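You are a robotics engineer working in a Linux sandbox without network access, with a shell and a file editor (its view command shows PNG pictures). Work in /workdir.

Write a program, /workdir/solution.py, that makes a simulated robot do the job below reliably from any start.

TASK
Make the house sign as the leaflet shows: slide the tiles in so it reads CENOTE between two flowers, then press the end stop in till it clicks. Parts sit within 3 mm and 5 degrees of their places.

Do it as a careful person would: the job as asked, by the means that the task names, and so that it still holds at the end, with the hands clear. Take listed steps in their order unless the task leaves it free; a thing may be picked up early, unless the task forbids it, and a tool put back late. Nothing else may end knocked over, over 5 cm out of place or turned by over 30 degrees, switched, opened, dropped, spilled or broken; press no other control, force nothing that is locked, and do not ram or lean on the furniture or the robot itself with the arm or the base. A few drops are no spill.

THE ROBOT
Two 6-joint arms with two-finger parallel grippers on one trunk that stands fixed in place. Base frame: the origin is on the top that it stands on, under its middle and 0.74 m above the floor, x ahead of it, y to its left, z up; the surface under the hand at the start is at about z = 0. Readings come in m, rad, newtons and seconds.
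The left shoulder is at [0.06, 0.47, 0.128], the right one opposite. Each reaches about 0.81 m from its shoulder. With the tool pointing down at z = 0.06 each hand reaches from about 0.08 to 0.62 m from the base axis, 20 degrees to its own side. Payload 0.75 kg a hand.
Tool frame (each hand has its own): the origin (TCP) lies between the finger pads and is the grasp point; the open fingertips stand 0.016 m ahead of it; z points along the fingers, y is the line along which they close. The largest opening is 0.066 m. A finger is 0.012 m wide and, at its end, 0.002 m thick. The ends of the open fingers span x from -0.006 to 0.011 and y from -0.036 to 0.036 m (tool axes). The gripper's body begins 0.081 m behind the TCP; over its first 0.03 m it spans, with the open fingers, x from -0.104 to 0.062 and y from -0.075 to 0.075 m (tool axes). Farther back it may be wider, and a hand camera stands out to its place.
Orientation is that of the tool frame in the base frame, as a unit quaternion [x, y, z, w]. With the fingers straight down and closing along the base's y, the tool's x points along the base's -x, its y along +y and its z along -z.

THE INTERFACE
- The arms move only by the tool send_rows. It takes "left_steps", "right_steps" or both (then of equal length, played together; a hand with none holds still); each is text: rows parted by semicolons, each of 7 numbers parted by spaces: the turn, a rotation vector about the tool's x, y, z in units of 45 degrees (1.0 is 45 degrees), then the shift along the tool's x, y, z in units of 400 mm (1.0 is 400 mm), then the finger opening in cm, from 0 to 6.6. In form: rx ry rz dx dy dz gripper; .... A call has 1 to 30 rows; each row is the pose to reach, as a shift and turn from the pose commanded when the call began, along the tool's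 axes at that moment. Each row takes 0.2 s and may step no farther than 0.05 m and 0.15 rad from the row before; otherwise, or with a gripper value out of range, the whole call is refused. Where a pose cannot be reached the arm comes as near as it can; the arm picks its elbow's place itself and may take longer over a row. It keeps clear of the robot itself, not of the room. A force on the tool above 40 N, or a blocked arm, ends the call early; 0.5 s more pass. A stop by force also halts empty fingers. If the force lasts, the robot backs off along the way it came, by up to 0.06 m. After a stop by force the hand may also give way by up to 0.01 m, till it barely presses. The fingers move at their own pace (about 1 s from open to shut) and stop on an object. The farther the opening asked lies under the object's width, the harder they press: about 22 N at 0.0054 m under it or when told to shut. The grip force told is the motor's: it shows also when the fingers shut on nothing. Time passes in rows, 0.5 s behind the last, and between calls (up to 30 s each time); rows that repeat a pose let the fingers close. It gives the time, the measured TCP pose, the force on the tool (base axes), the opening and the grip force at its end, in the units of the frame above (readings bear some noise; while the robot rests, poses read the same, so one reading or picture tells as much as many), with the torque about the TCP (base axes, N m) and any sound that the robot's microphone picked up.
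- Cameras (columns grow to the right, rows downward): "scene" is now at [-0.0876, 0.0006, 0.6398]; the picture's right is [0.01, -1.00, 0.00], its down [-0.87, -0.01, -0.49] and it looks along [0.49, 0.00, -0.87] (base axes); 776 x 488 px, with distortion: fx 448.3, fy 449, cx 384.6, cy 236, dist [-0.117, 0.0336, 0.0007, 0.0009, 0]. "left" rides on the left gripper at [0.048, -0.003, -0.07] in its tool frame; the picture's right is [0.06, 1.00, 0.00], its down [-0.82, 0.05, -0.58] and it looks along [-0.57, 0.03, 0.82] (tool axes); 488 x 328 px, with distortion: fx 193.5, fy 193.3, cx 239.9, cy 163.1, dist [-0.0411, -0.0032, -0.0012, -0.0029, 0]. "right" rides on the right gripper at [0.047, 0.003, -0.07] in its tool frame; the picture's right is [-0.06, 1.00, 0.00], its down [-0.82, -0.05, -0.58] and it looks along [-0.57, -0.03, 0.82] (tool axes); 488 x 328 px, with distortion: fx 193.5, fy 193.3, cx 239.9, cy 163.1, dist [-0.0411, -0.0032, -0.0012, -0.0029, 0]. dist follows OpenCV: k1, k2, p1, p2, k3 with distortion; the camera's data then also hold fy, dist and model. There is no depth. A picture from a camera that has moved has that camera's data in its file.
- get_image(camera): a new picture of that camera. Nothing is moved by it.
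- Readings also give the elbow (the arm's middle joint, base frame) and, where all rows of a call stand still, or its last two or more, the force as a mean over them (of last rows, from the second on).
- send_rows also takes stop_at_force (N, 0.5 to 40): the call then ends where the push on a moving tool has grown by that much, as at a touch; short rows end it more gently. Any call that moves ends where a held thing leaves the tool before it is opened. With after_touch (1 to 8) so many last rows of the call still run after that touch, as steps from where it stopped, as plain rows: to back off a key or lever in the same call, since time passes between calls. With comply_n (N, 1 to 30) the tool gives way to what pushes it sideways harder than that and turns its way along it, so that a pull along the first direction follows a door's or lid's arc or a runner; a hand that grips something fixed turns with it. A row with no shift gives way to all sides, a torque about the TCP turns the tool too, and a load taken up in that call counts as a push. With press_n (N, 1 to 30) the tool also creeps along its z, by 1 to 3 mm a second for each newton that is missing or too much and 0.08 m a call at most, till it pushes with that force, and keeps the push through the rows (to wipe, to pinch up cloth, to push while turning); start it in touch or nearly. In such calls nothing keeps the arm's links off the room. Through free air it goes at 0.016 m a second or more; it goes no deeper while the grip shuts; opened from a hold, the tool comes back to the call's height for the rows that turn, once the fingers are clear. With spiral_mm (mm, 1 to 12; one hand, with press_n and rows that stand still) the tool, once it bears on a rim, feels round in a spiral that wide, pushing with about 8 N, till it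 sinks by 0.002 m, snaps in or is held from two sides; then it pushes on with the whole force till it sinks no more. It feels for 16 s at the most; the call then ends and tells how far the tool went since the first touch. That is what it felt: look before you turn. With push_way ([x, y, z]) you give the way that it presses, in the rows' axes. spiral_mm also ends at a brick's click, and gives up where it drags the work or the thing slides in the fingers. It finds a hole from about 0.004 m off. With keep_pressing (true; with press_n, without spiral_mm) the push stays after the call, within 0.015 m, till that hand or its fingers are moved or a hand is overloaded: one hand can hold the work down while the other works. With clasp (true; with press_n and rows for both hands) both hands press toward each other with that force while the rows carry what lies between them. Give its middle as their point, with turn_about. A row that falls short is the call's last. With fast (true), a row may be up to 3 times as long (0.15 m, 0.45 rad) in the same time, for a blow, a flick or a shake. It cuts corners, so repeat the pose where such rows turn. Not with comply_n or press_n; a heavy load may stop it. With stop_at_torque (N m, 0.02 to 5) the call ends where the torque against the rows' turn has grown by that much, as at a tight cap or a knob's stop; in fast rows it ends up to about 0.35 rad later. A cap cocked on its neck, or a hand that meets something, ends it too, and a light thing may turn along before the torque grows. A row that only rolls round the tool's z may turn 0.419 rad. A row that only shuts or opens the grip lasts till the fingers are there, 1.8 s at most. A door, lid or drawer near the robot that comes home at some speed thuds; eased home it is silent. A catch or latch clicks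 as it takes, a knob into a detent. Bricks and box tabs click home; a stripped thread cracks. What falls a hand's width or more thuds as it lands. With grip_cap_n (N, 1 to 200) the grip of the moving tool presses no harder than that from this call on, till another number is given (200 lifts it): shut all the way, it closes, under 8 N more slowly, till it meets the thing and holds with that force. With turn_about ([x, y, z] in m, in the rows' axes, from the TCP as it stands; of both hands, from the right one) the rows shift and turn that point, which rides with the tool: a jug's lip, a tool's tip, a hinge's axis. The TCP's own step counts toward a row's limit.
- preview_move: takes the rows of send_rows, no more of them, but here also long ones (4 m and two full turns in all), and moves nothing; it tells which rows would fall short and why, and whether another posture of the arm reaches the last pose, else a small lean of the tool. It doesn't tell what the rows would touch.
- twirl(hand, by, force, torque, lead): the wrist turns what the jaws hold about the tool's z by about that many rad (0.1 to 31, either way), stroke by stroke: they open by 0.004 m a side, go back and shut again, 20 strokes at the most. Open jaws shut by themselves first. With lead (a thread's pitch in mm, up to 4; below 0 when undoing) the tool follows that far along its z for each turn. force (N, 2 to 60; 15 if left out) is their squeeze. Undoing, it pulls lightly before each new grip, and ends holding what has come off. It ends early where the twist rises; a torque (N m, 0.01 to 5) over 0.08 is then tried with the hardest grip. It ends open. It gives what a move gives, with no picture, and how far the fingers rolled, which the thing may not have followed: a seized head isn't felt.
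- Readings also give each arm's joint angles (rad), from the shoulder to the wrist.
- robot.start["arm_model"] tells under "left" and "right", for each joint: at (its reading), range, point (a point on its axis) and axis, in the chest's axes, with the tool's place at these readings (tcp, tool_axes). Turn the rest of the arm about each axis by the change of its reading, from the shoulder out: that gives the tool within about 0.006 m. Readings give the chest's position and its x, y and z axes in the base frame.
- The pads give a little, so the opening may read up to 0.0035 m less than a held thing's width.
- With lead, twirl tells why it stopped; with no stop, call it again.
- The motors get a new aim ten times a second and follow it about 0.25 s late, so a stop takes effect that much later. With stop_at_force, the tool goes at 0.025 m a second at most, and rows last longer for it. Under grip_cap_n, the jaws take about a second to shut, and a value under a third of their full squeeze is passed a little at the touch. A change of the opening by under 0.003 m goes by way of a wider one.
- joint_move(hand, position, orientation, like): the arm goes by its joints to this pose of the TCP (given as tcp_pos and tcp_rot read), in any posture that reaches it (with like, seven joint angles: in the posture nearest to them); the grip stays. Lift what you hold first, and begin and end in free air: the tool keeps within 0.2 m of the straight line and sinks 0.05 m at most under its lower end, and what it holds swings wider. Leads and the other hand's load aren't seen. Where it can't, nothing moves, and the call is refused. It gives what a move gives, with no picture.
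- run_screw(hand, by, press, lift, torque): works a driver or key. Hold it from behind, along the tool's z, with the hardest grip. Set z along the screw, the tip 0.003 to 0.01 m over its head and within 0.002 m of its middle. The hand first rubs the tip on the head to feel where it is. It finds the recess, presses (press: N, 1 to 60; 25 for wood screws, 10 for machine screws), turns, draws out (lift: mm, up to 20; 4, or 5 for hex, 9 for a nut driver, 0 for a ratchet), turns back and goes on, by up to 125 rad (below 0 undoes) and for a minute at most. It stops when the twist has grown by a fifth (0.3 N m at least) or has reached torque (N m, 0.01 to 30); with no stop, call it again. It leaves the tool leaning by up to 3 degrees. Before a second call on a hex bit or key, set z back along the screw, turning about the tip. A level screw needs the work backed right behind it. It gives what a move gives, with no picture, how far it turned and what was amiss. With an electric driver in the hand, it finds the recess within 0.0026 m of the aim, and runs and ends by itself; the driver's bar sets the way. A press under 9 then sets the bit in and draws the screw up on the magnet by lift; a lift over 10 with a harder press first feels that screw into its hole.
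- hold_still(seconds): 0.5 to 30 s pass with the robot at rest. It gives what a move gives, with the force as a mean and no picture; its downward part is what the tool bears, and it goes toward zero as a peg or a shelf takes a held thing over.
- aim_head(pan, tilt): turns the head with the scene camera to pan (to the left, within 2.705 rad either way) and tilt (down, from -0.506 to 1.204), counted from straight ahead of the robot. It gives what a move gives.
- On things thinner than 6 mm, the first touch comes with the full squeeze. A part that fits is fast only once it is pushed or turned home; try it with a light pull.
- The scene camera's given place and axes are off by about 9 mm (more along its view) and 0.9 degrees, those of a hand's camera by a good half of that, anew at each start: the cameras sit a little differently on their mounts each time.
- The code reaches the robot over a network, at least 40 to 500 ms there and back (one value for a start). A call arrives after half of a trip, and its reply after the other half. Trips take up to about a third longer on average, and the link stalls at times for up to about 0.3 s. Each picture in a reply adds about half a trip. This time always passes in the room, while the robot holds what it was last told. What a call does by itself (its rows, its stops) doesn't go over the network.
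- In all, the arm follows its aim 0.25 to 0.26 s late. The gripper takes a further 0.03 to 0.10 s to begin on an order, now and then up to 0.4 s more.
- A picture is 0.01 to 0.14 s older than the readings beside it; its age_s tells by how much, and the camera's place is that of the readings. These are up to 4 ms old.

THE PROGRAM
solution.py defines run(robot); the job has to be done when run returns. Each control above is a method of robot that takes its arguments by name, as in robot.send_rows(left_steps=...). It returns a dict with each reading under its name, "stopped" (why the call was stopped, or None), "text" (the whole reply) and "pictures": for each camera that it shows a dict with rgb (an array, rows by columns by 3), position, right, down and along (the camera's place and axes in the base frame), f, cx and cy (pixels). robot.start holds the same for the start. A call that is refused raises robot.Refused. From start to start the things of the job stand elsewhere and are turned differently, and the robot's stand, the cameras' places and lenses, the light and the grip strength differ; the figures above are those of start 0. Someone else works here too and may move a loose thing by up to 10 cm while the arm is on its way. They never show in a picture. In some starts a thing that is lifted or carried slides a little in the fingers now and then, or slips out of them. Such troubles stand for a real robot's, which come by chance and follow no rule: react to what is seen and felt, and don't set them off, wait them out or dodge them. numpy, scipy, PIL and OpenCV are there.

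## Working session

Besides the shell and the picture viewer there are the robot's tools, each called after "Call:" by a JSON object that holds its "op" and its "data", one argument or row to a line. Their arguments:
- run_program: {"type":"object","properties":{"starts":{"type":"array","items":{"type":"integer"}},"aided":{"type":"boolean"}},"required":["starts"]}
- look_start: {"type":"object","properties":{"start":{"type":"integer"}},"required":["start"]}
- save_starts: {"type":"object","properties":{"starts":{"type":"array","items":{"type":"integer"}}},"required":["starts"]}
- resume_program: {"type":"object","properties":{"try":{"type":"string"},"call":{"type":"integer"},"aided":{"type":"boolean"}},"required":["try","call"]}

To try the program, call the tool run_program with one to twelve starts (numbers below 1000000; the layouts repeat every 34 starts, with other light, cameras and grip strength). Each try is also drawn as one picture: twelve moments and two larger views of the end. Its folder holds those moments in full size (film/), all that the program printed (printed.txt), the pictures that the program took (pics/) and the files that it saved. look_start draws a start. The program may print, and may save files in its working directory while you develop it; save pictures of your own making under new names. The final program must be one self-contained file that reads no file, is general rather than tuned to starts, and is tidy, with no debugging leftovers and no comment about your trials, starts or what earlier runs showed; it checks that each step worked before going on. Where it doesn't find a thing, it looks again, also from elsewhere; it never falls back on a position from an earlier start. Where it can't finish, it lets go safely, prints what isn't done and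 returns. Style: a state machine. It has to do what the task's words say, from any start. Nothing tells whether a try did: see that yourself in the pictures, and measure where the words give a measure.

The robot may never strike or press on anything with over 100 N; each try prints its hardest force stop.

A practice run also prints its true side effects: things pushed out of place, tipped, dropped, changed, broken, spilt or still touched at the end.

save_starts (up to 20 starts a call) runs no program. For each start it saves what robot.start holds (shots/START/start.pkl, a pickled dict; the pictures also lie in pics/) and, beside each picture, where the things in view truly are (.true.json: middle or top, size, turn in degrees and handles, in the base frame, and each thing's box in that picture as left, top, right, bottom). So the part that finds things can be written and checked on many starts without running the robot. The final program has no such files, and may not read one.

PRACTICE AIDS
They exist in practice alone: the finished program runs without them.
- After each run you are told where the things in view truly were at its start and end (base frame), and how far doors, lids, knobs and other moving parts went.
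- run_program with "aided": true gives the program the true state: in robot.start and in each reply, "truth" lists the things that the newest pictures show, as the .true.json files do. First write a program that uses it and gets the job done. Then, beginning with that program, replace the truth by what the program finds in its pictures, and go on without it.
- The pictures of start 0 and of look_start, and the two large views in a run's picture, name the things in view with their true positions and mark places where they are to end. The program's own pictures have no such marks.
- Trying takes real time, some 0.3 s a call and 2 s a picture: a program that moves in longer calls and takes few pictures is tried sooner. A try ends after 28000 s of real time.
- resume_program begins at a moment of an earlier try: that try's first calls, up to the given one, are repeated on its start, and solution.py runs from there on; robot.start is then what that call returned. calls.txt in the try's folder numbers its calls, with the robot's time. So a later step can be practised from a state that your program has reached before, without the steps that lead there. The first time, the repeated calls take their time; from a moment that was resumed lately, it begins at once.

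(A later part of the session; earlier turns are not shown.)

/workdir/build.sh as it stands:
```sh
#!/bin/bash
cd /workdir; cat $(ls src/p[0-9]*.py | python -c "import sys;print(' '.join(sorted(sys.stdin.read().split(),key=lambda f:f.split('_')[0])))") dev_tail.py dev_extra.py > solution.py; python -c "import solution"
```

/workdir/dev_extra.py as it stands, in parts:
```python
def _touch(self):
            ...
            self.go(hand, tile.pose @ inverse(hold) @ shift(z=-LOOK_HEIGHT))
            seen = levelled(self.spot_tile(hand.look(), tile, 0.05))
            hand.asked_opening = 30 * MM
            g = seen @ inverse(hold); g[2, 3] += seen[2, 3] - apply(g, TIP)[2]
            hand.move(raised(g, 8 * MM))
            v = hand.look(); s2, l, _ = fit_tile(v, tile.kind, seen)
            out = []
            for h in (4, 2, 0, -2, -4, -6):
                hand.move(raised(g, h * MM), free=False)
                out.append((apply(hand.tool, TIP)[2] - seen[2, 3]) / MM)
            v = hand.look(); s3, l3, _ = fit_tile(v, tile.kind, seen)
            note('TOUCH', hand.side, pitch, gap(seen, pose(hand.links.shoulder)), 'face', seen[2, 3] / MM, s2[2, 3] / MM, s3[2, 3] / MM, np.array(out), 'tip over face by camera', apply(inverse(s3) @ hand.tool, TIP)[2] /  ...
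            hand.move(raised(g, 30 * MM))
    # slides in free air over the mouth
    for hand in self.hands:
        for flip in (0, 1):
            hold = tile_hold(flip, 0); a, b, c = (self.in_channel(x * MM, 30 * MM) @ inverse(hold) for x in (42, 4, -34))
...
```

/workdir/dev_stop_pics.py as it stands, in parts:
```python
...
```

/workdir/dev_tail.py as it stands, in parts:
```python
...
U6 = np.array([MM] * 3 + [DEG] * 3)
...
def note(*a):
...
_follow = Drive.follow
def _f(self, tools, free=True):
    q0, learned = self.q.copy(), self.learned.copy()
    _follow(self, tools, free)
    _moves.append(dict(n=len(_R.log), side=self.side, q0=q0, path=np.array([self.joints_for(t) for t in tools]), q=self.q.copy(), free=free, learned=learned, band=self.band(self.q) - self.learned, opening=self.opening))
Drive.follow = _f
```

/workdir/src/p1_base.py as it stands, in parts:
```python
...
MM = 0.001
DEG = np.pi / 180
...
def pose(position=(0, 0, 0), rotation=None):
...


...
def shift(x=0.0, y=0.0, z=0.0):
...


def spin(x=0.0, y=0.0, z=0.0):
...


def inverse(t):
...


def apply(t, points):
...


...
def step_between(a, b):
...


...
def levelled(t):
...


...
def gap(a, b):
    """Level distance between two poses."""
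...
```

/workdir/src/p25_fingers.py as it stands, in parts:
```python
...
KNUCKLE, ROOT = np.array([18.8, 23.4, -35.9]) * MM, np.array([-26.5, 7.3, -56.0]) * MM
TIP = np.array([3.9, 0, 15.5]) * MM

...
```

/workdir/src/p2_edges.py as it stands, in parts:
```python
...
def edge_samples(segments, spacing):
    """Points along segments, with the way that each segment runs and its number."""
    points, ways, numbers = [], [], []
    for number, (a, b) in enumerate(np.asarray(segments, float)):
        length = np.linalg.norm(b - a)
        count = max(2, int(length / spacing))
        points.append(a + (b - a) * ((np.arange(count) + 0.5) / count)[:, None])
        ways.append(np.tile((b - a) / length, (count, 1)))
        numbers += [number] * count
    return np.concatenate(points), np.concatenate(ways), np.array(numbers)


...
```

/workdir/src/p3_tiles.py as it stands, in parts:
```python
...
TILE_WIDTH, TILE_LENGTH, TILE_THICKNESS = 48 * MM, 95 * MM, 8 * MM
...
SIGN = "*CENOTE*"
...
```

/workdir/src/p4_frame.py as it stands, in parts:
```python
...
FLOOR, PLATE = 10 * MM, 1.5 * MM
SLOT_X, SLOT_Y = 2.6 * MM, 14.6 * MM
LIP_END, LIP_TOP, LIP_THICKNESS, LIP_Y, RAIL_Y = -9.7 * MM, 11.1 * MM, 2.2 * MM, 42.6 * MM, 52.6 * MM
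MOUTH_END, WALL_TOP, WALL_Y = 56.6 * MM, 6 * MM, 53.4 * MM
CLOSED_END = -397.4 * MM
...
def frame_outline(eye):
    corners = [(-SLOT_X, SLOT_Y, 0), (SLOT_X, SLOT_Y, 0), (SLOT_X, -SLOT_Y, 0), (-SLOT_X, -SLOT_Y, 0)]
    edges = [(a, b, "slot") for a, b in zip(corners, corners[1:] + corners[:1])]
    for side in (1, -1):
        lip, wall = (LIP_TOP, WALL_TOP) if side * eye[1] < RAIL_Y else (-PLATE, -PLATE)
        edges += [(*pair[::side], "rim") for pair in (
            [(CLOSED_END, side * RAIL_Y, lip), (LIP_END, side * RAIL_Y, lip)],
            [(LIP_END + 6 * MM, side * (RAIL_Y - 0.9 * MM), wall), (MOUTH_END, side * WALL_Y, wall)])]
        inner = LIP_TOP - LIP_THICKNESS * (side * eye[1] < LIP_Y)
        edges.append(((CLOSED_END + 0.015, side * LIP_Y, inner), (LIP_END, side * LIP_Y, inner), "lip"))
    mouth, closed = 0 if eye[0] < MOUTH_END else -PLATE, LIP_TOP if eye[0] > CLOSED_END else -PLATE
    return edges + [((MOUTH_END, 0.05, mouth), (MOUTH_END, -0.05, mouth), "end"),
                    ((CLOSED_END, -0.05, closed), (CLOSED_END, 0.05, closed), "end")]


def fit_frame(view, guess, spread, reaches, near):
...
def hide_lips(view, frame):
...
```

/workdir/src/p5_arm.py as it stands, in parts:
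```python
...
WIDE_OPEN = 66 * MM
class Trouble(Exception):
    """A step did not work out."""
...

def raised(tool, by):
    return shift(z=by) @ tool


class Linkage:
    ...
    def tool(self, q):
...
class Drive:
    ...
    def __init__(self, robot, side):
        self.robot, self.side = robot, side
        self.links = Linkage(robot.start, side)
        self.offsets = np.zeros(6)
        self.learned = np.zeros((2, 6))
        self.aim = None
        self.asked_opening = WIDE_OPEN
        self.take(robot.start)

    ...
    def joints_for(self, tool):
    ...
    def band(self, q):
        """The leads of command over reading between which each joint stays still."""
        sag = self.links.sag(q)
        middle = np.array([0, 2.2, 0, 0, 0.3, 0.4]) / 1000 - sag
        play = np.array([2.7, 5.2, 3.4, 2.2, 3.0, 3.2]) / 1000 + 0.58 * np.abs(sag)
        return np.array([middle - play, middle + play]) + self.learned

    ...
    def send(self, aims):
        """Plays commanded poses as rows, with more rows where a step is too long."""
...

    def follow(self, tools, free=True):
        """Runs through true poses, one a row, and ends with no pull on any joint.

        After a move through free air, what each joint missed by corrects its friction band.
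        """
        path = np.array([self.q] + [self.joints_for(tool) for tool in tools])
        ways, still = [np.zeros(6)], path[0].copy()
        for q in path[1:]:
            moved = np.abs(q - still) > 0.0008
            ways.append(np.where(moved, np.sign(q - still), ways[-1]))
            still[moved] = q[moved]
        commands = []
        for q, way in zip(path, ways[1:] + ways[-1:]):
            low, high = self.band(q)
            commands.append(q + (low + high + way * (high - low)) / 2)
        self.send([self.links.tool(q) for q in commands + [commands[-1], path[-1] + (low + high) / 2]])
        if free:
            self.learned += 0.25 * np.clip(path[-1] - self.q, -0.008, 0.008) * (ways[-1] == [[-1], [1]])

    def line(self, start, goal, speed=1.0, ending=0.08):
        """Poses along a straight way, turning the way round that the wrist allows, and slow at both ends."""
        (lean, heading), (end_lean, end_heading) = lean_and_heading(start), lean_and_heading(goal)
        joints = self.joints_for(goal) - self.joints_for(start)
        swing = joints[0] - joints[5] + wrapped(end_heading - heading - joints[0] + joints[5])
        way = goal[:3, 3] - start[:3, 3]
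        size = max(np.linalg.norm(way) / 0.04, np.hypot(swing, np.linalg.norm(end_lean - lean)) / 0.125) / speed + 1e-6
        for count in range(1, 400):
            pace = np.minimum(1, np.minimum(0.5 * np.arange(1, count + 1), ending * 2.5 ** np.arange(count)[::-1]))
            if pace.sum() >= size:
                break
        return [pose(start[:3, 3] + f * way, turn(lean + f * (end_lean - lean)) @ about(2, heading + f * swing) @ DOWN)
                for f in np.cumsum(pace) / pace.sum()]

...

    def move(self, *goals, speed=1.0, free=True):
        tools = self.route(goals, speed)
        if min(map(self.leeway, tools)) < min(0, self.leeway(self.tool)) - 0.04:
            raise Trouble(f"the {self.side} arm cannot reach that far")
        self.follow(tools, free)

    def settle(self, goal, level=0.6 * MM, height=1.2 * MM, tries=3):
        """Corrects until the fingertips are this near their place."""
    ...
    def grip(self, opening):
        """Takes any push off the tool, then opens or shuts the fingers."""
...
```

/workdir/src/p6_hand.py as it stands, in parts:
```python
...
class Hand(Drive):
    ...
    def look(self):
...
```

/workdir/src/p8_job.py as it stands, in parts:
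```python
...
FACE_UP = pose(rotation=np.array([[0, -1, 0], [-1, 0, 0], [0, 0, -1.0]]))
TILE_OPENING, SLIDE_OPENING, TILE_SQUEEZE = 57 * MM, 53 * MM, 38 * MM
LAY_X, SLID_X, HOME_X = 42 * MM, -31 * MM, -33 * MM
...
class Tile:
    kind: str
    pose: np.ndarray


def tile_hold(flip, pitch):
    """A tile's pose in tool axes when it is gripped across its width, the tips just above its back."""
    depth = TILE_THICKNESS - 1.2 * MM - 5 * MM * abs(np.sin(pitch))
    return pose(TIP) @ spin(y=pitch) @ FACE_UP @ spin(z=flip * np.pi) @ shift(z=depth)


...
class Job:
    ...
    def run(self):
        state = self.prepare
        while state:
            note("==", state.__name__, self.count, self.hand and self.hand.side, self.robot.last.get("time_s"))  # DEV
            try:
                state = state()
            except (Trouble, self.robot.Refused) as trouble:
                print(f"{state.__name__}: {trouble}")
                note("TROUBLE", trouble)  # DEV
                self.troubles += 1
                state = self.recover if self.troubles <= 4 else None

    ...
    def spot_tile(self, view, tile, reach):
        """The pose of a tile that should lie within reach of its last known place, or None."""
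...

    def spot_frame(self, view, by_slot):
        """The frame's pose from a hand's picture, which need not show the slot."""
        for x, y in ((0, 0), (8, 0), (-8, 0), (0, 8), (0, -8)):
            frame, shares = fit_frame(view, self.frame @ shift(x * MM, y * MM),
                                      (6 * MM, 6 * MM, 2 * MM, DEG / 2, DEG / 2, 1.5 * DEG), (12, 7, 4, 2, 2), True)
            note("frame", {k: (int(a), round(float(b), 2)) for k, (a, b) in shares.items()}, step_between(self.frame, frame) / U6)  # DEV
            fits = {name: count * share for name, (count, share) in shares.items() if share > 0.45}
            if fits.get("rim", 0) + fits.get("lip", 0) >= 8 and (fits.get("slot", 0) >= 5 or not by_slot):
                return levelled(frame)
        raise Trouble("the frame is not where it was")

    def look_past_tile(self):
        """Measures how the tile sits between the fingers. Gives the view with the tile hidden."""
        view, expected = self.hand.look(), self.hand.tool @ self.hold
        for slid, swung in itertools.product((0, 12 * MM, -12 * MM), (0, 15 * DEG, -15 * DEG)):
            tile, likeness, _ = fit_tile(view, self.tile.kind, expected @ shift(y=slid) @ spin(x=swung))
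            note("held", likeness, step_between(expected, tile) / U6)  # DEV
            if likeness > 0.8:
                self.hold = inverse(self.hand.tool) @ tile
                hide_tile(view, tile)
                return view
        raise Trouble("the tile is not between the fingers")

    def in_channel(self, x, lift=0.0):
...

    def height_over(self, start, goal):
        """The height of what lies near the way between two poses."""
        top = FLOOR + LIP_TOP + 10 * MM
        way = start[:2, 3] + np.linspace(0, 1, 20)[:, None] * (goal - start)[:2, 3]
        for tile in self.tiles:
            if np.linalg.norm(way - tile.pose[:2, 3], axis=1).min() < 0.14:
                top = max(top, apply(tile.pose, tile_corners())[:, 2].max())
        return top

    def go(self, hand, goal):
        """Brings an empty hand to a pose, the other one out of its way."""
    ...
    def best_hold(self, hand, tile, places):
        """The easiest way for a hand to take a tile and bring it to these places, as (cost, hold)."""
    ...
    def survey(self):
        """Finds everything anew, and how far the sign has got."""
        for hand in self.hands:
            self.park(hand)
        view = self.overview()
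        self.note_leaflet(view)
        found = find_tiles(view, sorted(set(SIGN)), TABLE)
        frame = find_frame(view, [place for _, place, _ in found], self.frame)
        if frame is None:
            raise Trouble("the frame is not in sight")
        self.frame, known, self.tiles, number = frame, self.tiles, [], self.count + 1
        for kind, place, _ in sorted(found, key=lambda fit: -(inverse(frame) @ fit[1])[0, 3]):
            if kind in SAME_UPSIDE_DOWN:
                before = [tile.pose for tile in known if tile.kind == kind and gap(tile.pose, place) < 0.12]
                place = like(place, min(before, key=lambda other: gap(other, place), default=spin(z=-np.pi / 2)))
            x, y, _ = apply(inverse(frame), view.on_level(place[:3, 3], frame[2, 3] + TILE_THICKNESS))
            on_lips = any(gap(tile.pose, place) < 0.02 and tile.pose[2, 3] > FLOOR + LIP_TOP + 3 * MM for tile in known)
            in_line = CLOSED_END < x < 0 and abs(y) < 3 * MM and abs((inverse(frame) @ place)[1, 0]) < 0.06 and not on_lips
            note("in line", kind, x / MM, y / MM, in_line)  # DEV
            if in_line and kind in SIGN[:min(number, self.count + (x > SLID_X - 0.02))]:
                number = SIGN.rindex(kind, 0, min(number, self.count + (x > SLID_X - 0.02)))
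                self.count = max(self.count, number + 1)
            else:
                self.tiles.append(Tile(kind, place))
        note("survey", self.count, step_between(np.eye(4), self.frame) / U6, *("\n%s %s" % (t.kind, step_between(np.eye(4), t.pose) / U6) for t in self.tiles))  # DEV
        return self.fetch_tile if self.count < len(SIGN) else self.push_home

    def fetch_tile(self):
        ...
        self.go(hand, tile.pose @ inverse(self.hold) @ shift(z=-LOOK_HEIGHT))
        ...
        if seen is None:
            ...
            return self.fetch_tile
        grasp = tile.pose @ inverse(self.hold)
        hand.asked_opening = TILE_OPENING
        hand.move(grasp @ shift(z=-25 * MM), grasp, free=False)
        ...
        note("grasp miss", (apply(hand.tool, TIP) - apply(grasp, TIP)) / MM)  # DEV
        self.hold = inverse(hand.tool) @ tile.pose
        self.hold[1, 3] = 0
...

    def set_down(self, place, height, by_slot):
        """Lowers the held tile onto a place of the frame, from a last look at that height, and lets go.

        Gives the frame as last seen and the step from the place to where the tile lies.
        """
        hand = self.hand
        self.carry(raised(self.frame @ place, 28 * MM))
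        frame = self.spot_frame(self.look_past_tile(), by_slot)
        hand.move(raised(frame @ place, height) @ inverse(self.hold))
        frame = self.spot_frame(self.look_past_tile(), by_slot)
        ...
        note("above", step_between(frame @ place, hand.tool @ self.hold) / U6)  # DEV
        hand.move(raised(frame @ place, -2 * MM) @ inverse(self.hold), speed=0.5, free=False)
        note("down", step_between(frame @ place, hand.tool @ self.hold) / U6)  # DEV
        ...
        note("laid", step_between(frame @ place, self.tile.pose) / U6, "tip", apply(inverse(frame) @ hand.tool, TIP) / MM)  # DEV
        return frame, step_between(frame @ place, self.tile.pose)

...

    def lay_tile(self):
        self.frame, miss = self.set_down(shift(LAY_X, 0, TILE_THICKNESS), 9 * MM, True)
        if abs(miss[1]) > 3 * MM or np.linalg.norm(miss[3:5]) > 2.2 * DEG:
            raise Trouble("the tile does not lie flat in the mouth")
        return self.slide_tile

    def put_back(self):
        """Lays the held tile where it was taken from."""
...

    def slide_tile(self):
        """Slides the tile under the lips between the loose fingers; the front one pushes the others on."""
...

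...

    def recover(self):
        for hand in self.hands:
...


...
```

```bash
cd /workdir && python - <<'E'
import re
def sub(p,*pairs):
    s=open(p).read()
    for a,b in pairs:
        assert a in s,(p,a); s=s.replace(a,b)
    open(p,'w').write(s)
sub('src/p25_fingers.py',("TIP = np.array([3.9, 0, 15.5]) * MM","TIP, TIP_WIDTH = np.array([3.9, 0, 14.0]) * MM, 12 * MM"))
sub('src/p4_frame.py',("2.6 * MM, 14.6 * MM","2.9 * MM, 15.1 * MM"),("-9.7 * MM, 11.1 * MM, 2.2 * MM, 42.6 * MM, 52.6 * MM","-9.8 * MM, 10.5 * MM, 1 * MM, 42.9 * MM, 52.2 * MM"),
 ("56.6 * MM, 6 * MM, 53.4 * MM","56.4 * MM, 4.1 * MM, 54.0 * MM"),("side * (RAIL_Y - 0.9 * MM)","side * RAIL_Y"))
sub('src/p2_edges.py',("count = max(2, int(length / spacing))","count = max(4, int(length / spacing))"))
sub('src/p5_arm.py',("        self.learned = np.zeros((2, 6))\n",""),(" + self.learned",""),("[0, 2.2, 0, 0, 0.3, 0.4]","[0, 2.4, 0.4, 0, -0.6, 0.1]"),
 ("def move(self, *goals, speed=1.0, free=True)","def move(self, *goals, speed=1.0)"),("self.follow(tools, free)","self.follow(tools)"))
s=open('src/p5_arm.py').read()
a=s.index('    def follow'); b=s.index('    def line')
s=s[:a]+'''    def follow(self, tools):
        """Runs through true poses, one a row, and ends with no pull on any joint."""
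        path = [self.q] + [self.joints_for(tool) for tool in tools]
        ways, still = [np.zeros(6)], path[0].copy()
        for q in path[1:]:
            moved = np.abs(q - still) > 0.0008
            ways.append(np.where(moved, np.sign(q - still), ways[-1]))
            still[moved] = q[moved]
        commands = []
        for q, way in zip(path + path[-1:] * 2, [ways[1], *ways[1:], ways[-1], 0]):
            low, high = self.band(q)
            commands.append(self.links.tool(q + (low + high + way * (high - low)) / 2))
        self.send(commands)

'''+s[b:]
s=s.replace('''def raised(tool, by):''','''def tip_height(tool):
    """The height of the fingertips' lowest corner."""
    return apply(tool, TIP)[2] - abs(tool[2, 0]) * TIP_WIDTH / 2


def raised(tool, by):''')
open('src/p5_arm.py','w').write(s)

p='src/p8_job.py'; s=open(p).read()
s=s.replace(", free=False","")
s=s.replace('''def tile_hold(flip, pitch):
    """A tile's pose in tool axes when it is gripped across its width, the tips just above its back."""
    depth = TILE_THICKNESS - 1.2 * MM - 5 * MM * abs(np.sin(pitch))
    return pose(TIP) @ spin(y=pitch) @ FACE_UP @ spin(z=flip * np.pi) @ shift(z=depth)''','''def tile_hold(flip, pitch, along=0.0):
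    """A tile's pose in tool axes when it is gripped across its width, the tips level with its back."""
    depth = TILE_THICKNESS - TIP_WIDTH / 2 * abs(np.sin(pitch))
    return pose(TIP) @ spin(y=pitch) @ FACE_UP @ spin(z=flip * np.pi) @ shift(0, along, depth)''')
s=s.replace('''    pose: np.ndarray
''','''    pose: np.ndarray
''')
a=s.index('    def spot_frame'); b=s.index('    def look_past_tile')
s=s[:a]+'''    def spot_frame(self, view, by_slot=False):
        """The frame's pose from a hand's picture, which need not show the slot."""
        spread = (6 * MM, 6 * MM, 2 * MM, DEG / 2, DEG / 2, 1.5 * DEG)
        along = step_between(self.frame, fit_frame(view, self.frame, spread, (14, 8, 4), True)[0])[0]
        fits = [fit_frame(view, self.frame @ shift(along, across * MM), spread, (6, 4, 2, 2), True) for across in range(-6, 7, 2)]
        frame, shares = max(fits, key=lambda fit: sum(count * share for count, share in fit[1].values()))
        note("frame", {k: (int(a), round(float(b), 2)) for k, (a, b) in shares.items()}, step_between(self.frame, frame) / U6)  # DEV
        support = {name: count * share * (share > 0.45) for name, (count, share) in shares.items()}
        if support["rim"] + support["lip"] < 8 or (by_slot and support["slot"] < 5):
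            raise Trouble("the frame is not where it was")
        return levelled(frame)

'''+s[b:]
s=s.replace('''        frame = self.spot_frame(self.look_past_tile(), by_slot)
        hand.settle(''','''        first = frame  # DEV
        frame = levelled(fit_frame(self.look_past_tile(), frame, [0.5 * MM] * 3 + [0.2 * DEG] * 3, (4, 2, 2), True)[0])
        note("refined", step_between(first, frame) / U6)  # DEV
        hand.settle(''')
s=s.replace("raised(frame @ place, -2 * MM)","raised(frame @ place, -2.5 * MM)")
a=s.index('        grasp = tile.pose @ inverse(self.hold)\n        hand.asked_opening = TILE_OPENING'); b=s.index('        self.hold = inverse(hand.tool) @ tile.pose')
s=s[:a]+'''        if self.lies_in_channel(tile.pose):
            return self.push_tile
        grasp = tile.pose @ inverse(self.hold)
        hand.asked_opening = TILE_OPENING
        hand.move(grasp @ shift(z=-25 * MM), grasp @ shift(z=0.5 * MM))
        for _ in range(3):
            miss = apply(inverse(grasp) @ hand.tool, TIP) - TIP
            note("grasp miss", miss / MM)  # DEV
            if abs(miss[2]) < 1.2 * MM or miss[2] < -4.5 * MM:
                break
            hand.move(grasp @ shift(z=1 * MM if miss[2] < 0 else 0))
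        if miss[2] < -2.5 * MM:
            raise Trouble("the fingers do not get down beside the tile")
'''+s[b:]
a=s.index('    def lay_tile'); b=s.index('    def put_back')
s=s[:a]+'''    def lay_tile(self):
        self.frame = self.set_down(shift(LAY_X, 0, TILE_THICKNESS), 9 * MM, True)
        if not self.lies_in_channel(self.tile.pose):
            raise Trouble("the tile does not lie flat in the mouth")
        return self.slide_tile

'''+s[b:]
s=s.replace("        return frame, step_between(frame @ place, self.tile.pose)","        return frame")
s=s.replace('''and lets go.

        Gives the frame as last seen and the step from the place to where the tile lies.
        """''','''and lets go.

        Gives the frame as last seen.
        """''')
s=s.replace('''    def height_over(''','''    def lies_in_channel(self, place):
        x, y, z, roll, pitch, yaw = step_between(self.in_channel(0), place)
        return (CLOSED_END < x < MOUTH_END and abs(y) < 3 * MM and abs(z) < 3 * MM
                and abs(roll) < 1.6 * DEG and abs(pitch) < 2.5 * DEG and abs(yaw) < 4 * DEG)

    def height_over(''')
a=s.index('    def slide_tile'); b=s.index('    def recover')
s=s[:a]+'''    def shove(self, end):
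        """Takes the fingertips along the channel to an end, a little above its floor, and draws them out."""
        hand, start = self.hand, self.hand.tool
        x, y, _ = apply(inverse(self.frame) @ start, TIP)
        rise = self.tile.pose[2, 3] - 5 * MM - tip_height(start)
        for part in np.linspace(0, 1, 2 + int(abs(end - x) / (28 * MM))):
            goal = pose(self.frame[:3, :3] @ (part * (end - x), -y, rise)) @ start
            hand.move(goal, speed=0.3)
            lag, _, height = (apply(hand.tool, TIP) - apply(goal, TIP)) @ self.frame[:3, :3]
            note("shove", part, lag / MM, height / MM, hand.reply[hand.side + "_force"])  # DEV
            if lag > 7 * MM:
                break
            if part < 1:
                hand.settle(goal, np.inf, 1.2 * MM, 2)
        back = pose(self.frame[:3, 0] * 2 * MM) @ hand.tool
        hand.move(back, raised(back, 20 * MM), pose(self.frame[:3, 0] * 20 * MM) @ raised(back, 50 * MM))

    def look_in_channel(self):
        """Measures the frame and the newest tile in it. Gives how far along the channel that tile lies."""
        view = self.hand.look()
        self.frame = self.spot_frame(view)
        hide_lips(view, self.frame)
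        seen = self.spot_tile(view, self.tile, 0.08)
        note("in channel", None if seen is None else step_between(self.in_channel(0), seen) / U6)  # DEV
        if seen is None or not self.lies_in_channel(seen):
            raise Trouble("the tile does not lie in the channel")
        self.tile.pose = seen
        return apply(inverse(self.frame), seen[:3, 3])[0]

    def slide_tile(self):
        """Slides the tile under the lips between the loose fingers; the front one pushes the others on."""
        end = SLID_X + (13 * MM if self.count == len(SIGN) - 1 else 0)
        self.shove(end - (SLIDE_OPENING - TILE_WIDTH) / 2)
        self.tile.pose = self.in_channel(end)
        self.hand.asked_opening = WIDE_OPEN
        return self.push_tile

    def push_tile(self):
        """Checks that the tile is well in, the last one right home, and else pushes it on with the shut fingertips."""
        hand, last = self.hand, self.count == len(SIGN) - 1
        for extra in np.array([3.5, 5, 7, 9]) * MM:
            x = self.look_in_channel()
            if x < (HOME_X + 1 * MM if last else SLID_X + 5 * MM):
                self.tiles.remove(self.tile)
                self.count += 1
                return self.stop_pictures if last else self.fetch_tile
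            behind = self.in_channel(x + TILE_WIDTH / 2 + 13 * MM, 3 * MM)
            cost, hold = self.best_hold(hand, behind, [self.in_channel(-10 * MM)])
            if not np.isfinite(cost):
                raise Trouble("the fingers cannot get behind the tile")
            hand.asked_opening = 0
            self.go(hand, raised(behind, 20 * MM) @ inverse(hold))
            hand.grip(0)
            hand.move(behind @ inverse(hold), speed=0.5)
            self.shove((HOME_X - extra if last else SLID_X - 2 * MM) + TILE_WIDTH / 2 + 2.5 * MM)
            self.tile.pose = self.in_channel(HOME_X)
            hand.grip(WIDE_OPEN)
        raise Trouble("the tile does not go further in")

'''+s[b:]
s=s.replace("CLOSED_END < x < 0 and abs(y) < 3 * MM","CLOSED_END < x < SLID_X + 8 * MM and abs(y) < 3 * MM")
s=s.replace('''            if in_line and kind in SIGN[:min(number, self.count + (x > SLID_X - 0.02))]:
                number = SIGN.rindex(kind, 0, min(number, self.count + (x > SLID_X - 0.02)))
                self.count = max(self.count, number + 1)
''','''            newest = x > SLID_X - 0.02 and any(tile.kind == kind and gap(tile.pose, place) < 0.09 for tile in known)
            if in_line and kind in SIGN[:number] and not (newest and kind == SIGN[self.count:self.count + 1]):
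                number = SIGN.rindex(kind, 0, number)
''').replace("self.tiles, [], self.count + 1","self.tiles, [], self.count")
s=s.replace("return self.fetch_tile if self.count < len(SIGN) else self.push_home","return self.fetch_tile if self.count < len(SIGN) else self.stop_pictures")
s=s.replace("self.troubles <= 4","self.troubles <= 6")
open(p,'w').write(s)
s=open('dev_tail.py').read()
s=s.replace("def _f(self, tools, free=True):","def _f(self, tools):").replace("q0, learned = self.q.copy(), self.learned.copy()","q0, learned, free = self.q.copy(), np.zeros((2, 6)), True").replace("_follow(self, tools, free)","_follow(self, tools)").replace(" - self.learned","")
open('dev_tail.py','w').write(s)
E
cp dev_stop_pics.py dev_extra.py; ./build.sh; sed -n '/def survey/,/def set_down/p' src/p8_job.py
```

```text
    def survey(self):
        """Finds everything anew, and how far the sign has got."""
        for hand in self.hands:
            self.park(hand)
        view = self.overview()
        self.note_leaflet(view)
        found = find_tiles(view, sorted(set(SIGN)), TABLE)
        frame = find_frame(view, [place for _, place, _ in found], self.frame)
        if frame is None:
            raise Trouble("the frame is not in sight")
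        self.frame, known, self.tiles, number = frame, self.tiles, [], self.count
        for kind, place, _ in sorted(found, key=lambda fit: -(inverse(frame) @ fit[1])[0, 3]):
            if kind in SAME_UPSIDE_DOWN:
                before = [tile.pose for tile in known if tile.kind == kind and gap(tile.pose, place) < 0.12]
                place = like(place, min(before, key=lambda other: gap(other, place), default=spin(z=-np.pi / 2)))
            x, y, _ = apply(inverse(frame), view.on_level(place[:3, 3], frame[2, 3] + TILE_THICKNESS))
            on_lips = any(gap(tile.pose, place) < 0.02 and tile.pose[2, 3] > FLOOR + LIP_TOP + 3 * MM for tile in known)
            in_line = CLOSED_END < x < SLID_X + 8 * MM and abs(y) < 3 * MM and abs((inverse(frame) @ place)[1, 0]) < 0.06 and not on_lips
            note("in line", kind, x / MM, y / MM, in_line)  # DEV
            newest = x > SLID_X - 0.02 and any(tile.kind == kind and gap(tile.pose, place) < 0.09 for tile in known)
            if in_line and kind in SIGN[:number] and not (newest and kind == SIGN[self.count:self.count + 1]):
                number = SIGN.rindex(kind, 0, number)
            else:
                self.tiles.append(Tile(kind, place))
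        note("survey", self.count, step_between(np.eye(4), self.frame) / U6, *("\n%s %s" % (t.kind, step_between(np.eye(4), t.pose) / U6) for t in self.tiles))  # DEV
        return self.fetch_tile if self.count < len(SIGN) else self.stop_pictures

    def fetch_tile(self):
        plans = {tile: self.plan_tile(tile) for tile in self.tiles if tile.kind == SIGN[self.count]}
        if not plans:
            raise Trouble(f"tile {SIGN[self.count]} is not in sight")
        self.tile = tile = min(plans, key=lambda tile: plans[tile][0])
        cost, self.hold, self.hand, self.relay = plans[tile]
        hand = self.hand
        note("plan", tile.kind, cost, hand.side, turn_vector(self.hold @ inverse(tile_hold(0, 0))) / DEG, self.relay is not None)  # DEV
        if not np.isfinite(cost):
            raise Trouble(f"tile {tile.kind} is out of reach")
        hand.asked_opening = WIDE_OPEN
        self.go(hand, tile.pose @ inverse(self.hold) @ shift(z=-LOOK_HEIGHT))
        expected, seen = tile.pose, self.spot_tile(hand.look(), tile, 0.13)
        if seen is None:
            raise Trouble(f"tile {tile.kind} is not where it was")
        tile.pose = levelled(seen) if tilt_of(seen) < 3 * DEG else seen
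        step = step_between(expected, tile.pose)
        if np.linalg.norm(step[:3]) > 15 * MM or np.linalg.norm(step[3:]) > 10 * DEG:
            return self.fetch_tile
        if self.lies_in_channel(tile.pose):
            return self.push_tile
        grasp = tile.pose @ inverse(self.hold)
        hand.asked_opening = TILE_OPENING
        hand.move(grasp @ shift(z=-25 * MM), grasp @ shift(z=0.5 * MM))
        for _ in range(3):
            miss = apply(inverse(grasp) @ hand.tool, TIP) - TIP
            note("grasp miss", miss / MM)  # DEV
            if abs(miss[2]) < 1.2 * MM or miss[2] < -4.5 * MM:
                break
            hand.move(grasp @ shift(z=1 * MM if miss[2] < 0 else 0))
        if miss[2] < -2.5 * MM:
            raise Trouble("the fingers do not get down beside the tile")
        self.hold = inverse(hand.tool) @ tile.pose
        self.hold[1, 3] = 0
        hand.grip(TILE_SQUEEZE)
        note("gripped", hand.opening / MM, hand.reply[hand.side + "_gripper_force"])  # DEV
        self.check_grip()
        self.tiles.remove(tile)
        return self.lay_tile if self.relay is None else self.pass_tile

    def set_down(self, place, height, by_slot):
```

```bash
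cd /workdir && python - <<'E'
p='src/p8_job.py'; s=open(p).read()
a=s.index("            newest = x > SLID_X"); b=s.index("            else:\n                self.tiles.append(Tile(kind, place))")
s=s[:a]+'''            if in_line and kind in SIGN[number:self.count]:
                number = SIGN.index(kind, number) + 1
'''+s[b:]
s=s.replace("self.tiles, [], self.count\n","self.tiles, [], 0\n").replace("key=lambda fit: -(inverse(frame) @ fit[1])[0, 3]","key=lambda fit: (inverse(frame) @ fit[1])[0, 3]")
s=s.replace("CLOSED_END < x < SLID_X + 8 * MM and abs(y) < 3 * MM","CLOSED_END < x < LIP_END and abs(y) < 3.5 * MM")
s=s.replace("return (CLOSED_END < x < MOUTH_END and","return (HOME_X - 15 * MM < x < MOUTH_END and")
open(p,'w').write(s)
E
./build.sh
```

```text
(no output)
```

Call:
{"op": "run_program", "data": {
  "starts": [0,10,2,25,17,30,12,15],
  "aided": true
}}

```text
start 0: the program ran to its end; ended at 585 s after 276 calls; force stops 0; side effects: none; picture: runs/011_start0/film.png
truly, at the start (base frame, m): iron sign frame middle [0.22, 0.114, 0.01], turned -102.0 degrees; flower tile middle [0.41, -0.122, 0.016], turned -85.0 degrees; letter tile middle [0.405, 0.12, 0.016], turned -90.0 degrees; letter tile middle [0.404, -0.272, 0.016], turned 97.0 degrees; letter tile middle [0.405, 0.283, 0.016], turned -85.0 degrees; letter tile middle [0.405, -0.04, 0.016], turned -90.0 degrees; letter tile middle [0.41, 0.201, 0.016], turned 91.0 degrees; letter tile middle [0.406, 0.033, 0.016], turned -85.0 degrees; flower tile middle [0.428, -0.194, 0.015], turned -90.0 degrees; end stop middle [0.25, -0.33, 0.017], turned -90.0 degrees; leaflet middle [0.612, -0.042, 0.133], turned -96.0 degrees
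truly, at the end (base frame, m): iron sign frame middle [0.22, 0.114, 0.01], turned -102.0 degrees; flower tile middle [0.251, 0.31, 0.014], turned -103.0 degrees; letter tile middle [0.241, 0.263, 0.014], turned -103.0 degrees; letter tile middle [0.189, 0.029, 0.014], turned -103.0 degrees; letter tile middle [0.22, 0.17, 0.014], turned -103.0 degrees; letter tile middle [0.21, 0.123, 0.014], turned -103.0 degrees; letter tile middle [0.199, 0.076, 0.014], turned -103.0 degrees; letter tile middle [0.231, 0.217, 0.014], turned -103.0 degrees; flower tile middle [0.179, -0.018, 0.014], turned -103.0 degrees; end stop middle [0.25, -0.33, 0.017], turned -90.0 degrees
lay_tile: the frame is not where it was
lay_tile: the frame is not where it was

start 10: the program ran to its end; ended at 778 s after 380 calls; force stops 0; side effects: none; picture: runs/011_start10/film.png
truly, at the start (base frame, m): iron sign frame middle [0.224, -0.091, 0.01], turned 64.0 degrees; flower tile middle [0.458, -0.174, 0.016], turned -96.0 degrees; letter tile middle [0.447, 0.057, 0.016], turned -88.0 degrees; letter tile middle [0.456, -0.337, 0.016], turned 86.0 degrees; letter tile middle [0.449, 0.239, 0.016], turned -88.0 degrees; letter tile middle [0.447, -0.077, 0.016], turned -90.0 degrees; letter tile middle [0.459, 0.167, 0.016], turned 94.0 degrees; letter tile middle [0.455, -0.01, 0.016], turned -90.0 degrees; flower tile middle [0.459, -0.266, 0.016], turned -92.0 degrees; end stop middle [0.355, -0.391, 0.007], turned 158.0 degrees; leaflet middle [0.667, -0.031, 0.133], turned -97.0 degrees
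truly, at the end (base frame, m): iron sign frame middle [0.224, -0.092, 0.01], turned 64.0 degrees; flower tile middle [0.296, 0.027, 0.014], turned 64.0 degrees; letter tile middle [0.169, -0.232, 0.014], turned 64.0 degrees; letter tile middle [0.275, -0.017, 0.014], turned 64.0 degrees; letter tile middle [0.211, -0.146, 0.014], turned 64.0 degrees; letter tile middle [0.232, -0.102, 0.014], turned 64.0 degrees; letter tile middle [0.254, -0.06, 0.014], turned 64.0 degrees; letter tile middle [0.19, -0.189, 0.014], turned 64.0 degrees; flower tile middle [0.148, -0.275, 0.014], turned 64.0 degrees; end stop middle [0.355, -0.391, 0.007], turned 158.0 degrees
pass_tile: the right arm stopped short (stopped in row 9 (right hand): the held thing left the tool; the commanded pose is now the measured one)
lay_tile: the tile does not lie flat in the mouth

start 2: the program ran to its end; ended at 397 s after 166 calls; force stops 0; side effects: sign tile7 is still touched; picture: runs/011_start2/film.png
truly, at the start (base frame, m): iron sign frame middle [0.202, -0.064, 0.01], turned 97.0 degrees; flower tile middle [0.418, -0.167, 0.016], turned -91.0 degrees; letter tile middle [0.457, 0.064, 0.016], turned -90.0 degrees; letter tile middle [0.432, -0.316, 0.015], turned 88.0 degrees; letter tile middle [0.322, 0.252, 0.004], turned -61.0 degrees; letter tile middle [0.393, -0.099, 0.012], turned -86.0 degrees; letter tile middle [0.455, 0.15, 0.016], turned 90.0 degrees; letter tile middle [0.463, -0.007, 0.016], turned -90.0 degrees; flower tile middle [0.452, -0.238, 0.016], turned -92.0 degrees; end stop middle [0.3, -0.38, 0.017], turned -90.0 degrees; leaflet middle [0.636, -0.144, 0.133], turned -89.0 degrees
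truly, at the end (base frame, m): iron sign frame middle [0.203, -0.064, 0.01], turned 97.0 degrees; flower tile middle [0.418, -0.167, 0.016], turned -91.0 degrees; letter tile middle [0.197, 0.076, 0.014], turned 97.0 degrees; letter tile middle [0.432, -0.316, 0.015], turned 88.0 degrees; letter tile middle [0.322, 0.252, 0.004], turned -61.0 degrees; letter tile middle [0.393, -0.099, 0.012], turned -86.0 degrees; letter tile middle [0.455, 0.15, 0.016], turned 90.0 degrees; letter tile middle [0.19, 0.144, 0.04], turned 97.0 degrees; flower tile middle [0.204, 0.021, 0.014], turned 98.0 degrees; end stop middle [0.3, -0.38, 0.017], turned -90.0 degrees
lay_tile: the left arm stopped short (stopped in row 28 (left hand): the held thing left the tool; the commanded pose is now the measured one)
lay_tile: the frame is not where it was
lay_tile: the frame is not where it was
lay_tile: the frame is not where it was
put_back: the left arm stopped short (stopped in row 12 (left hand): the held thing left the tool; the commanded pose is now the measured one)
lay_tile: the frame is not where it was
lay_tile: the frame is not where it was

start 25: the program ran to its end; ended at 541 s after 296 calls; force stops 0; side effects: none; picture: runs/011_start25/film.png
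truly, at the start (base frame, m): iron sign frame middle [0.161, -0.096, 0.01], turned 93.0 degrees; flower tile middle [0.429, -0.207, 0.015], turned -90.0 degrees; letter tile middle [0.405, 0.023, 0.016], turned -90.0 degrees; letter tile middle [0.405, -0.38, 0.016], turned 90.0 degrees; letter tile middle [0.531, 0.063, 0.004], turned -89.0 degrees; letter tile middle [0.402, -0.142, 0.016], turned -92.0 degrees; letter tile middle [0.405, 0.1, 0.016], turned 90.0 degrees; letter tile middle [0.403, -0.045, 0.016], turned -88.0 degrees; flower tile middle [0.462, -0.301, 0.012], turned -84.0 degrees; end stop middle [0.244, -0.386, 0.007], turned 62.0 degrees; leaflet middle [0.639, -0.193, 0.133], turned -89.0 degrees
truly, at the end (base frame, m): iron sign frame middle [0.161, -0.096, 0.01], turned 93.0 degrees; flower tile middle [0.184, -0.293, 0.014], turned 93.0 degrees; letter tile middle [0.182, -0.245, 0.014], turned 93.0 degrees; letter tile middle [0.179, -0.197, 0.014], turned 93.0 degrees; letter tile middle [0.177, -0.149, 0.014], turned 93.0 degrees; letter tile middle [0.175, -0.101, 0.014], turned 93.0 degrees; letter tile middle [0.172, -0.053, 0.014], turned 93.0 degrees; letter tile middle [0.169, -0.005, 0.014], turned 93.0 degrees; flower tile middle [0.167, 0.043, 0.014], turned 93.0 degrees; end stop middle [0.244, -0.386, 0.007], turned 62.0 degrees

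start 17: the program ran to its end; ended at 629 s after 282 calls; force stops 0; side effects: none; picture: runs/011_start17/film.png
truly, at the start (base frame, m): iron sign frame middle [0.168, -0.013, 0.01], turned -101.0 degrees; flower tile middle [0.358, -0.131, 0.016], turned -86.0 degrees; letter tile middle [0.353, 0.119, 0.016], turned -89.0 degrees; letter tile middle [0.355, -0.28, 0.016], turned 90.0 degrees; letter tile middle [0.251, 0.327, 0.004], turned -105.0 degrees; letter tile middle [0.357, -0.057, 0.016], turned -95.0 degrees; letter tile middle [0.356, 0.207, 0.016], turned 93.0 degrees; letter tile middle [0.351, 0.039, 0.016], turned -85.0 degrees; flower tile middle [0.358, -0.208, 0.016], turned -89.0 degrees; end stop middle [0.324, -0.359, 0.007], turned -108.0 degrees; leaflet middle [0.554, 0.107, 0.133], turned -92.0 degrees
truly, at the end (base frame, m): iron sign frame middle [0.168, -0.012, 0.01], turned -101.0 degrees; flower tile middle [0.192, 0.185, 0.014], turned -101.0 degrees; letter tile middle [0.184, 0.138, 0.014], turned -101.0 degrees; letter tile middle [0.175, 0.09, 0.014], turned -101.0 degrees; letter tile middle [0.167, 0.043, 0.014], turned -101.0 degrees; letter tile middle [0.158, -0.004, 0.014], turned -101.0 degrees; letter tile middle [0.149, -0.051, 0.014], turned -101.0 degrees; letter tile middle [0.14, -0.098, 0.014], turned -101.0 degrees; flower tile middle [0.131, -0.145, 0.014], turned -101.0 degrees; end stop middle [0.324, -0.359, 0.007], turned -108.0 degrees
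fetch_tile: the fingers do not get down beside the tile

start 30: the program ran to its end; ended at 560 s after 290 calls; force stops 0; side effects: none; picture: runs/011_start30/film.png
truly, at the start (base frame, m): iron sign frame middle [0.194, 0.002, 0.01], turned -93.0 degrees; flower tile middle [0.405, -0.12, 0.016], turned -90.0 degrees; letter tile middle [0.405, 0.12, 0.016], turned -90.0 degrees; letter tile middle [0.406, -0.27, 0.016], turned 91.0 degrees; letter tile middle [0.405, 0.277, 0.016], turned -81.0 degrees; letter tile middle [0.365, -0.043, 0.015], turned -89.0 degrees; letter tile middle [0.405, 0.2, 0.016], turned 90.0 degrees; letter tile middle [0.413, 0.027, 0.016], turned -91.0 degrees; flower tile middle [0.402, -0.196, 0.016], turned -95.0 degrees; end stop middle [0.307, -0.358, 0.007], turned 108.0 degrees; leaflet middle [0.585, -0.035, 0.133], turned -87.0 degrees
truly, at the end (base frame, m): iron sign frame middle [0.194, 0.002, 0.01], turned -93.0 degrees; flower tile middle [0.192, 0.201, 0.014], turned -93.0 degrees; letter tile middle [0.189, 0.153, 0.014], turned -93.0 degrees; letter tile middle [0.187, 0.105, 0.014], turned -93.0 degrees; letter tile middle [0.184, 0.057, 0.014], turned -93.0 degrees; letter tile middle [0.182, 0.009, 0.014], turned -93.0 degrees; letter tile middle [0.179, -0.039, 0.014], turned -93.0 degrees; letter tile middle [0.177, -0.087, 0.014], turned -93.0 degrees; flower tile middle [0.174, -0.135, 0.014], turned -93.0 degrees; end stop middle [0.307, -0.358, 0.007], turned 108.0 degrees
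lay_tile: the right arm stopped short (stopped in row 12 (right hand): the held thing left the tool; the commanded pose is now the measured one)

start 12: the program ran to its end; ended at 553 s after 267 calls; force stops 0; side effects: none; picture: runs/011_start12/film.png
truly, at the start (base frame, m): iron sign frame middle [0.224, -0.12, 0.01], turned -78.0 degrees; flower tile middle [0.405, -0.22, 0.016], turned -90.0 degrees; letter tile middle [0.405, 0.02, 0.016], turned -90.0 degrees; letter tile middle [0.364, -0.43, 0.015], turned 89.0 degrees; letter tile middle [0.287, 0.268, 0.004], turned -81.0 degrees; letter tile middle [0.403, -0.13, 0.016], turned -93.0 degrees; letter tile middle [0.405, 0.1, 0.016], turned 90.0 degrees; letter tile middle [0.405, -0.06, 0.016], turned -90.0 degrees; flower tile middle [0.405, -0.3, 0.016], turned -90.0 degrees; end stop middle [0.25, -0.43, 0.017], turned -90.0 degrees; leaflet middle [0.574, -0.073, 0.133], turned -92.0 degrees
truly, at the end (base frame, m): iron sign frame middle [0.225, -0.119, 0.01], turned -78.0 degrees; flower tile middle [0.243, -0.256, 0.014], turned -78.0 degrees; letter tile middle [0.179, 0.024, 0.014], turned -78.0 degrees; letter tile middle [0.232, -0.21, 0.014], turned -78.0 degrees; letter tile middle [0.201, -0.069, 0.014], turned -78.0 degrees; letter tile middle [0.212, -0.116, 0.014], turned -78.0 degrees; letter tile middle [0.222, -0.163, 0.014], turned -78.0 degrees; letter tile middle [0.19, -0.022, 0.014], turned -78.0 degrees; flower tile middle [0.169, 0.071, 0.014], turned -78.0 degrees; end stop middle [0.25, -0.43, 0.017], turned -90.0 degrees

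start 15: the program ran to its end; ended at 540 s after 254 calls; force stops 0; side effects: none; picture: runs/011_start15/film.png
truly, at the start (base frame, m): iron sign frame middle [0.235, -0.177, 0.01], turned 100.0 degrees; flower tile middle [0.405, -0.27, 0.016], turned -90.0 degrees; letter tile middle [0.409, -0.034, 0.016], turned -89.0 degrees; letter tile middle [0.408, -0.424, 0.016], turned 87.0 degrees; letter tile middle [0.276, 0.176, 0.004], turned -71.0 degrees; letter tile middle [0.412, -0.185, 0.016], turned -88.0 degrees; letter tile middle [0.41, 0.072, 0.016], turned 89.0 degrees; letter tile middle [0.405, -0.11, 0.016], turned -90.0 degrees; flower tile middle [0.404, -0.336, 0.016], turned -87.0 degrees; end stop middle [0.341, -0.49, 0.013], turned 105.0 degrees; leaflet middle [0.628, -0.106, 0.133], turned -87.0 degrees
truly, at the end (base frame, m): iron sign frame middle [0.235, -0.177, 0.01], turned 100.0 degrees; flower tile middle [0.224, -0.038, 0.014], turned 100.0 degrees; letter tile middle [0.273, -0.322, 0.014], turned 100.0 degrees; letter tile middle [0.265, -0.274, 0.014], turned 100.0 degrees; letter tile middle [0.257, -0.227, 0.014], turned 100.0 degrees; letter tile middle [0.249, -0.18, 0.014], turned 100.0 degrees; letter tile middle [0.241, -0.132, 0.014], turned 100.0 degrees; letter tile middle [0.233, -0.085, 0.014], turned 100.0 degrees; flower tile middle [0.28, -0.369, 0.014], turned 100.0 degrees; end stop middle [0.341, -0.49, 0.013], turned 105.0 degrees
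```

```bash
cd /workdir; for s in 0 2 10 17; do grep -B4 "TROUBLE" runs/011_start$s/notes.txt | grep -v "^--\|TEXT" | sed "s/'//g; s/  */ /g" | cut -c1-150 | grep -B2 "TROUBLE the f\|TROUBLE the t" | grep -v "^--" | head -9; done; grep -h "refined" runs/011*/notes.txt | sed 's/.*refined//;s/[][]//g' | awk '{for(i=1;i<=6;i++){s[i]+=$i*$i; if($i*$i>m[i])m[i]=$i*$i}} END{for(i=1;i<=6;i++) printf "%.2f/%.2f ",sqrt(s[i]/NR),sqrt(m[i]); print NR}'; grep -h " laid" runs/011*/notes.txt | sed 's/.*laid//;s/tip//;s/[][]//g' | awk '{for(i=1;i<=9;i++){a[i]+=$i;s[i]+=$i*$i; if($i*$i>m[i])m[i]=$i*$i}} END{for(i=1;i<=6;i++) printf "%.2f/%.2f/%.2f ",a[i]/NR,sqrt(s[i]/NR),sqrt(m[i]); print NR}'; grep -h " shove" runs/011*/notes.txt | awk '$3>0{a+=$5;s+=$5*$5;n++; if($5<lo)lo=$5; if($5>hi)hi=$5; if($4>l)l=$4} END{print a/n,sqrt(s/n),lo,hi,l,n}'
```

```text
[157] held 0.98 [ 0.07 -0.17 0.31 -0.28 0.12 -0.07]
[157] frame {rim: (33, 0.3), end: (0, 0.0), slot: (15, 0.6), lip: (28, 0.39)} [ 0.59 -6.64 0.01 0.01 0. 0.59]
[157] TROUBLE the frame is not where it was
[197] held 0.97 [-0.38 0.2 0.37 0.38 0.81 -0.07]
[197] frame {rim: (48, 0.96), end: (0, 0.0), slot: (20, 0.4), lip: (24, 0.96)} [-4.25 -2.73 1.59 0.02 0.02 -0.14]
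[197] TROUBLE the frame is not where it was
[114] held 0.94 [-0.14 0.26 -0.09 -0.53 -0.43 -0.15]
[114] frame {rim: (0, 0.0), end: (0, 0.0), slot: (25, 0.44), lip: (24, 0.96)} [-2.7 1.94 -0.03 -0. -0. 0.14]
[114] TROUBLE the frame is not where it was
[128] held 0.94 [-0.15 0.09 -0.4 -0.31 -0.69 -0.07]
[128] frame {rim: (0, 0.0), end: (0, 0.0), slot: (26, 0.42), lip: (23, 0.96)} [-1.9 2.17 -0.03 -0. -0. 0.01]
[128] TROUBLE the frame is not where it was
[143] held 0.93 [-0.12 0.13 0.14 -0.24 -0.02 0.01]
[143] frame {rim: (0, 0.0), end: (0, 0.0), slot: (27, 0.44), lip: (24, 1.0)} [-1.58 2.27 -0.07 -0.02 -0. 0.08]
[143] TROUBLE the frame is not where it was
[202] held 0.98 [-0.36 0.4 -0.21 -1.98 0.15 -0.25]
[202] laid [ 0.63 -2.3 2.4 -2.49 0.48 -0.22] tip [43.13 -5.37 2.95]
[202] TROUBLE the tile does not lie flat in the mouth
[208] grasp miss [-0.33 0.16 1.23]
[209] grasp miss [ 2.32 0.09 -4.05]
[210] TROUBLE the fingers do not get down beside the tile
0.17/0.44 0.28/0.89 0.18/0.66 0.00/0.00 0.00/0.00 0.05/0.18 76
-0.13/0.95/2.50 0.06/0.90/2.85 0.79/1.24/3.09 -0.02/0.55/2.49 -0.07/0.45/1.31 0.05/0.19/0.53 76
0.0504255 0.700201 -1.83 2.33 4.80 188
```

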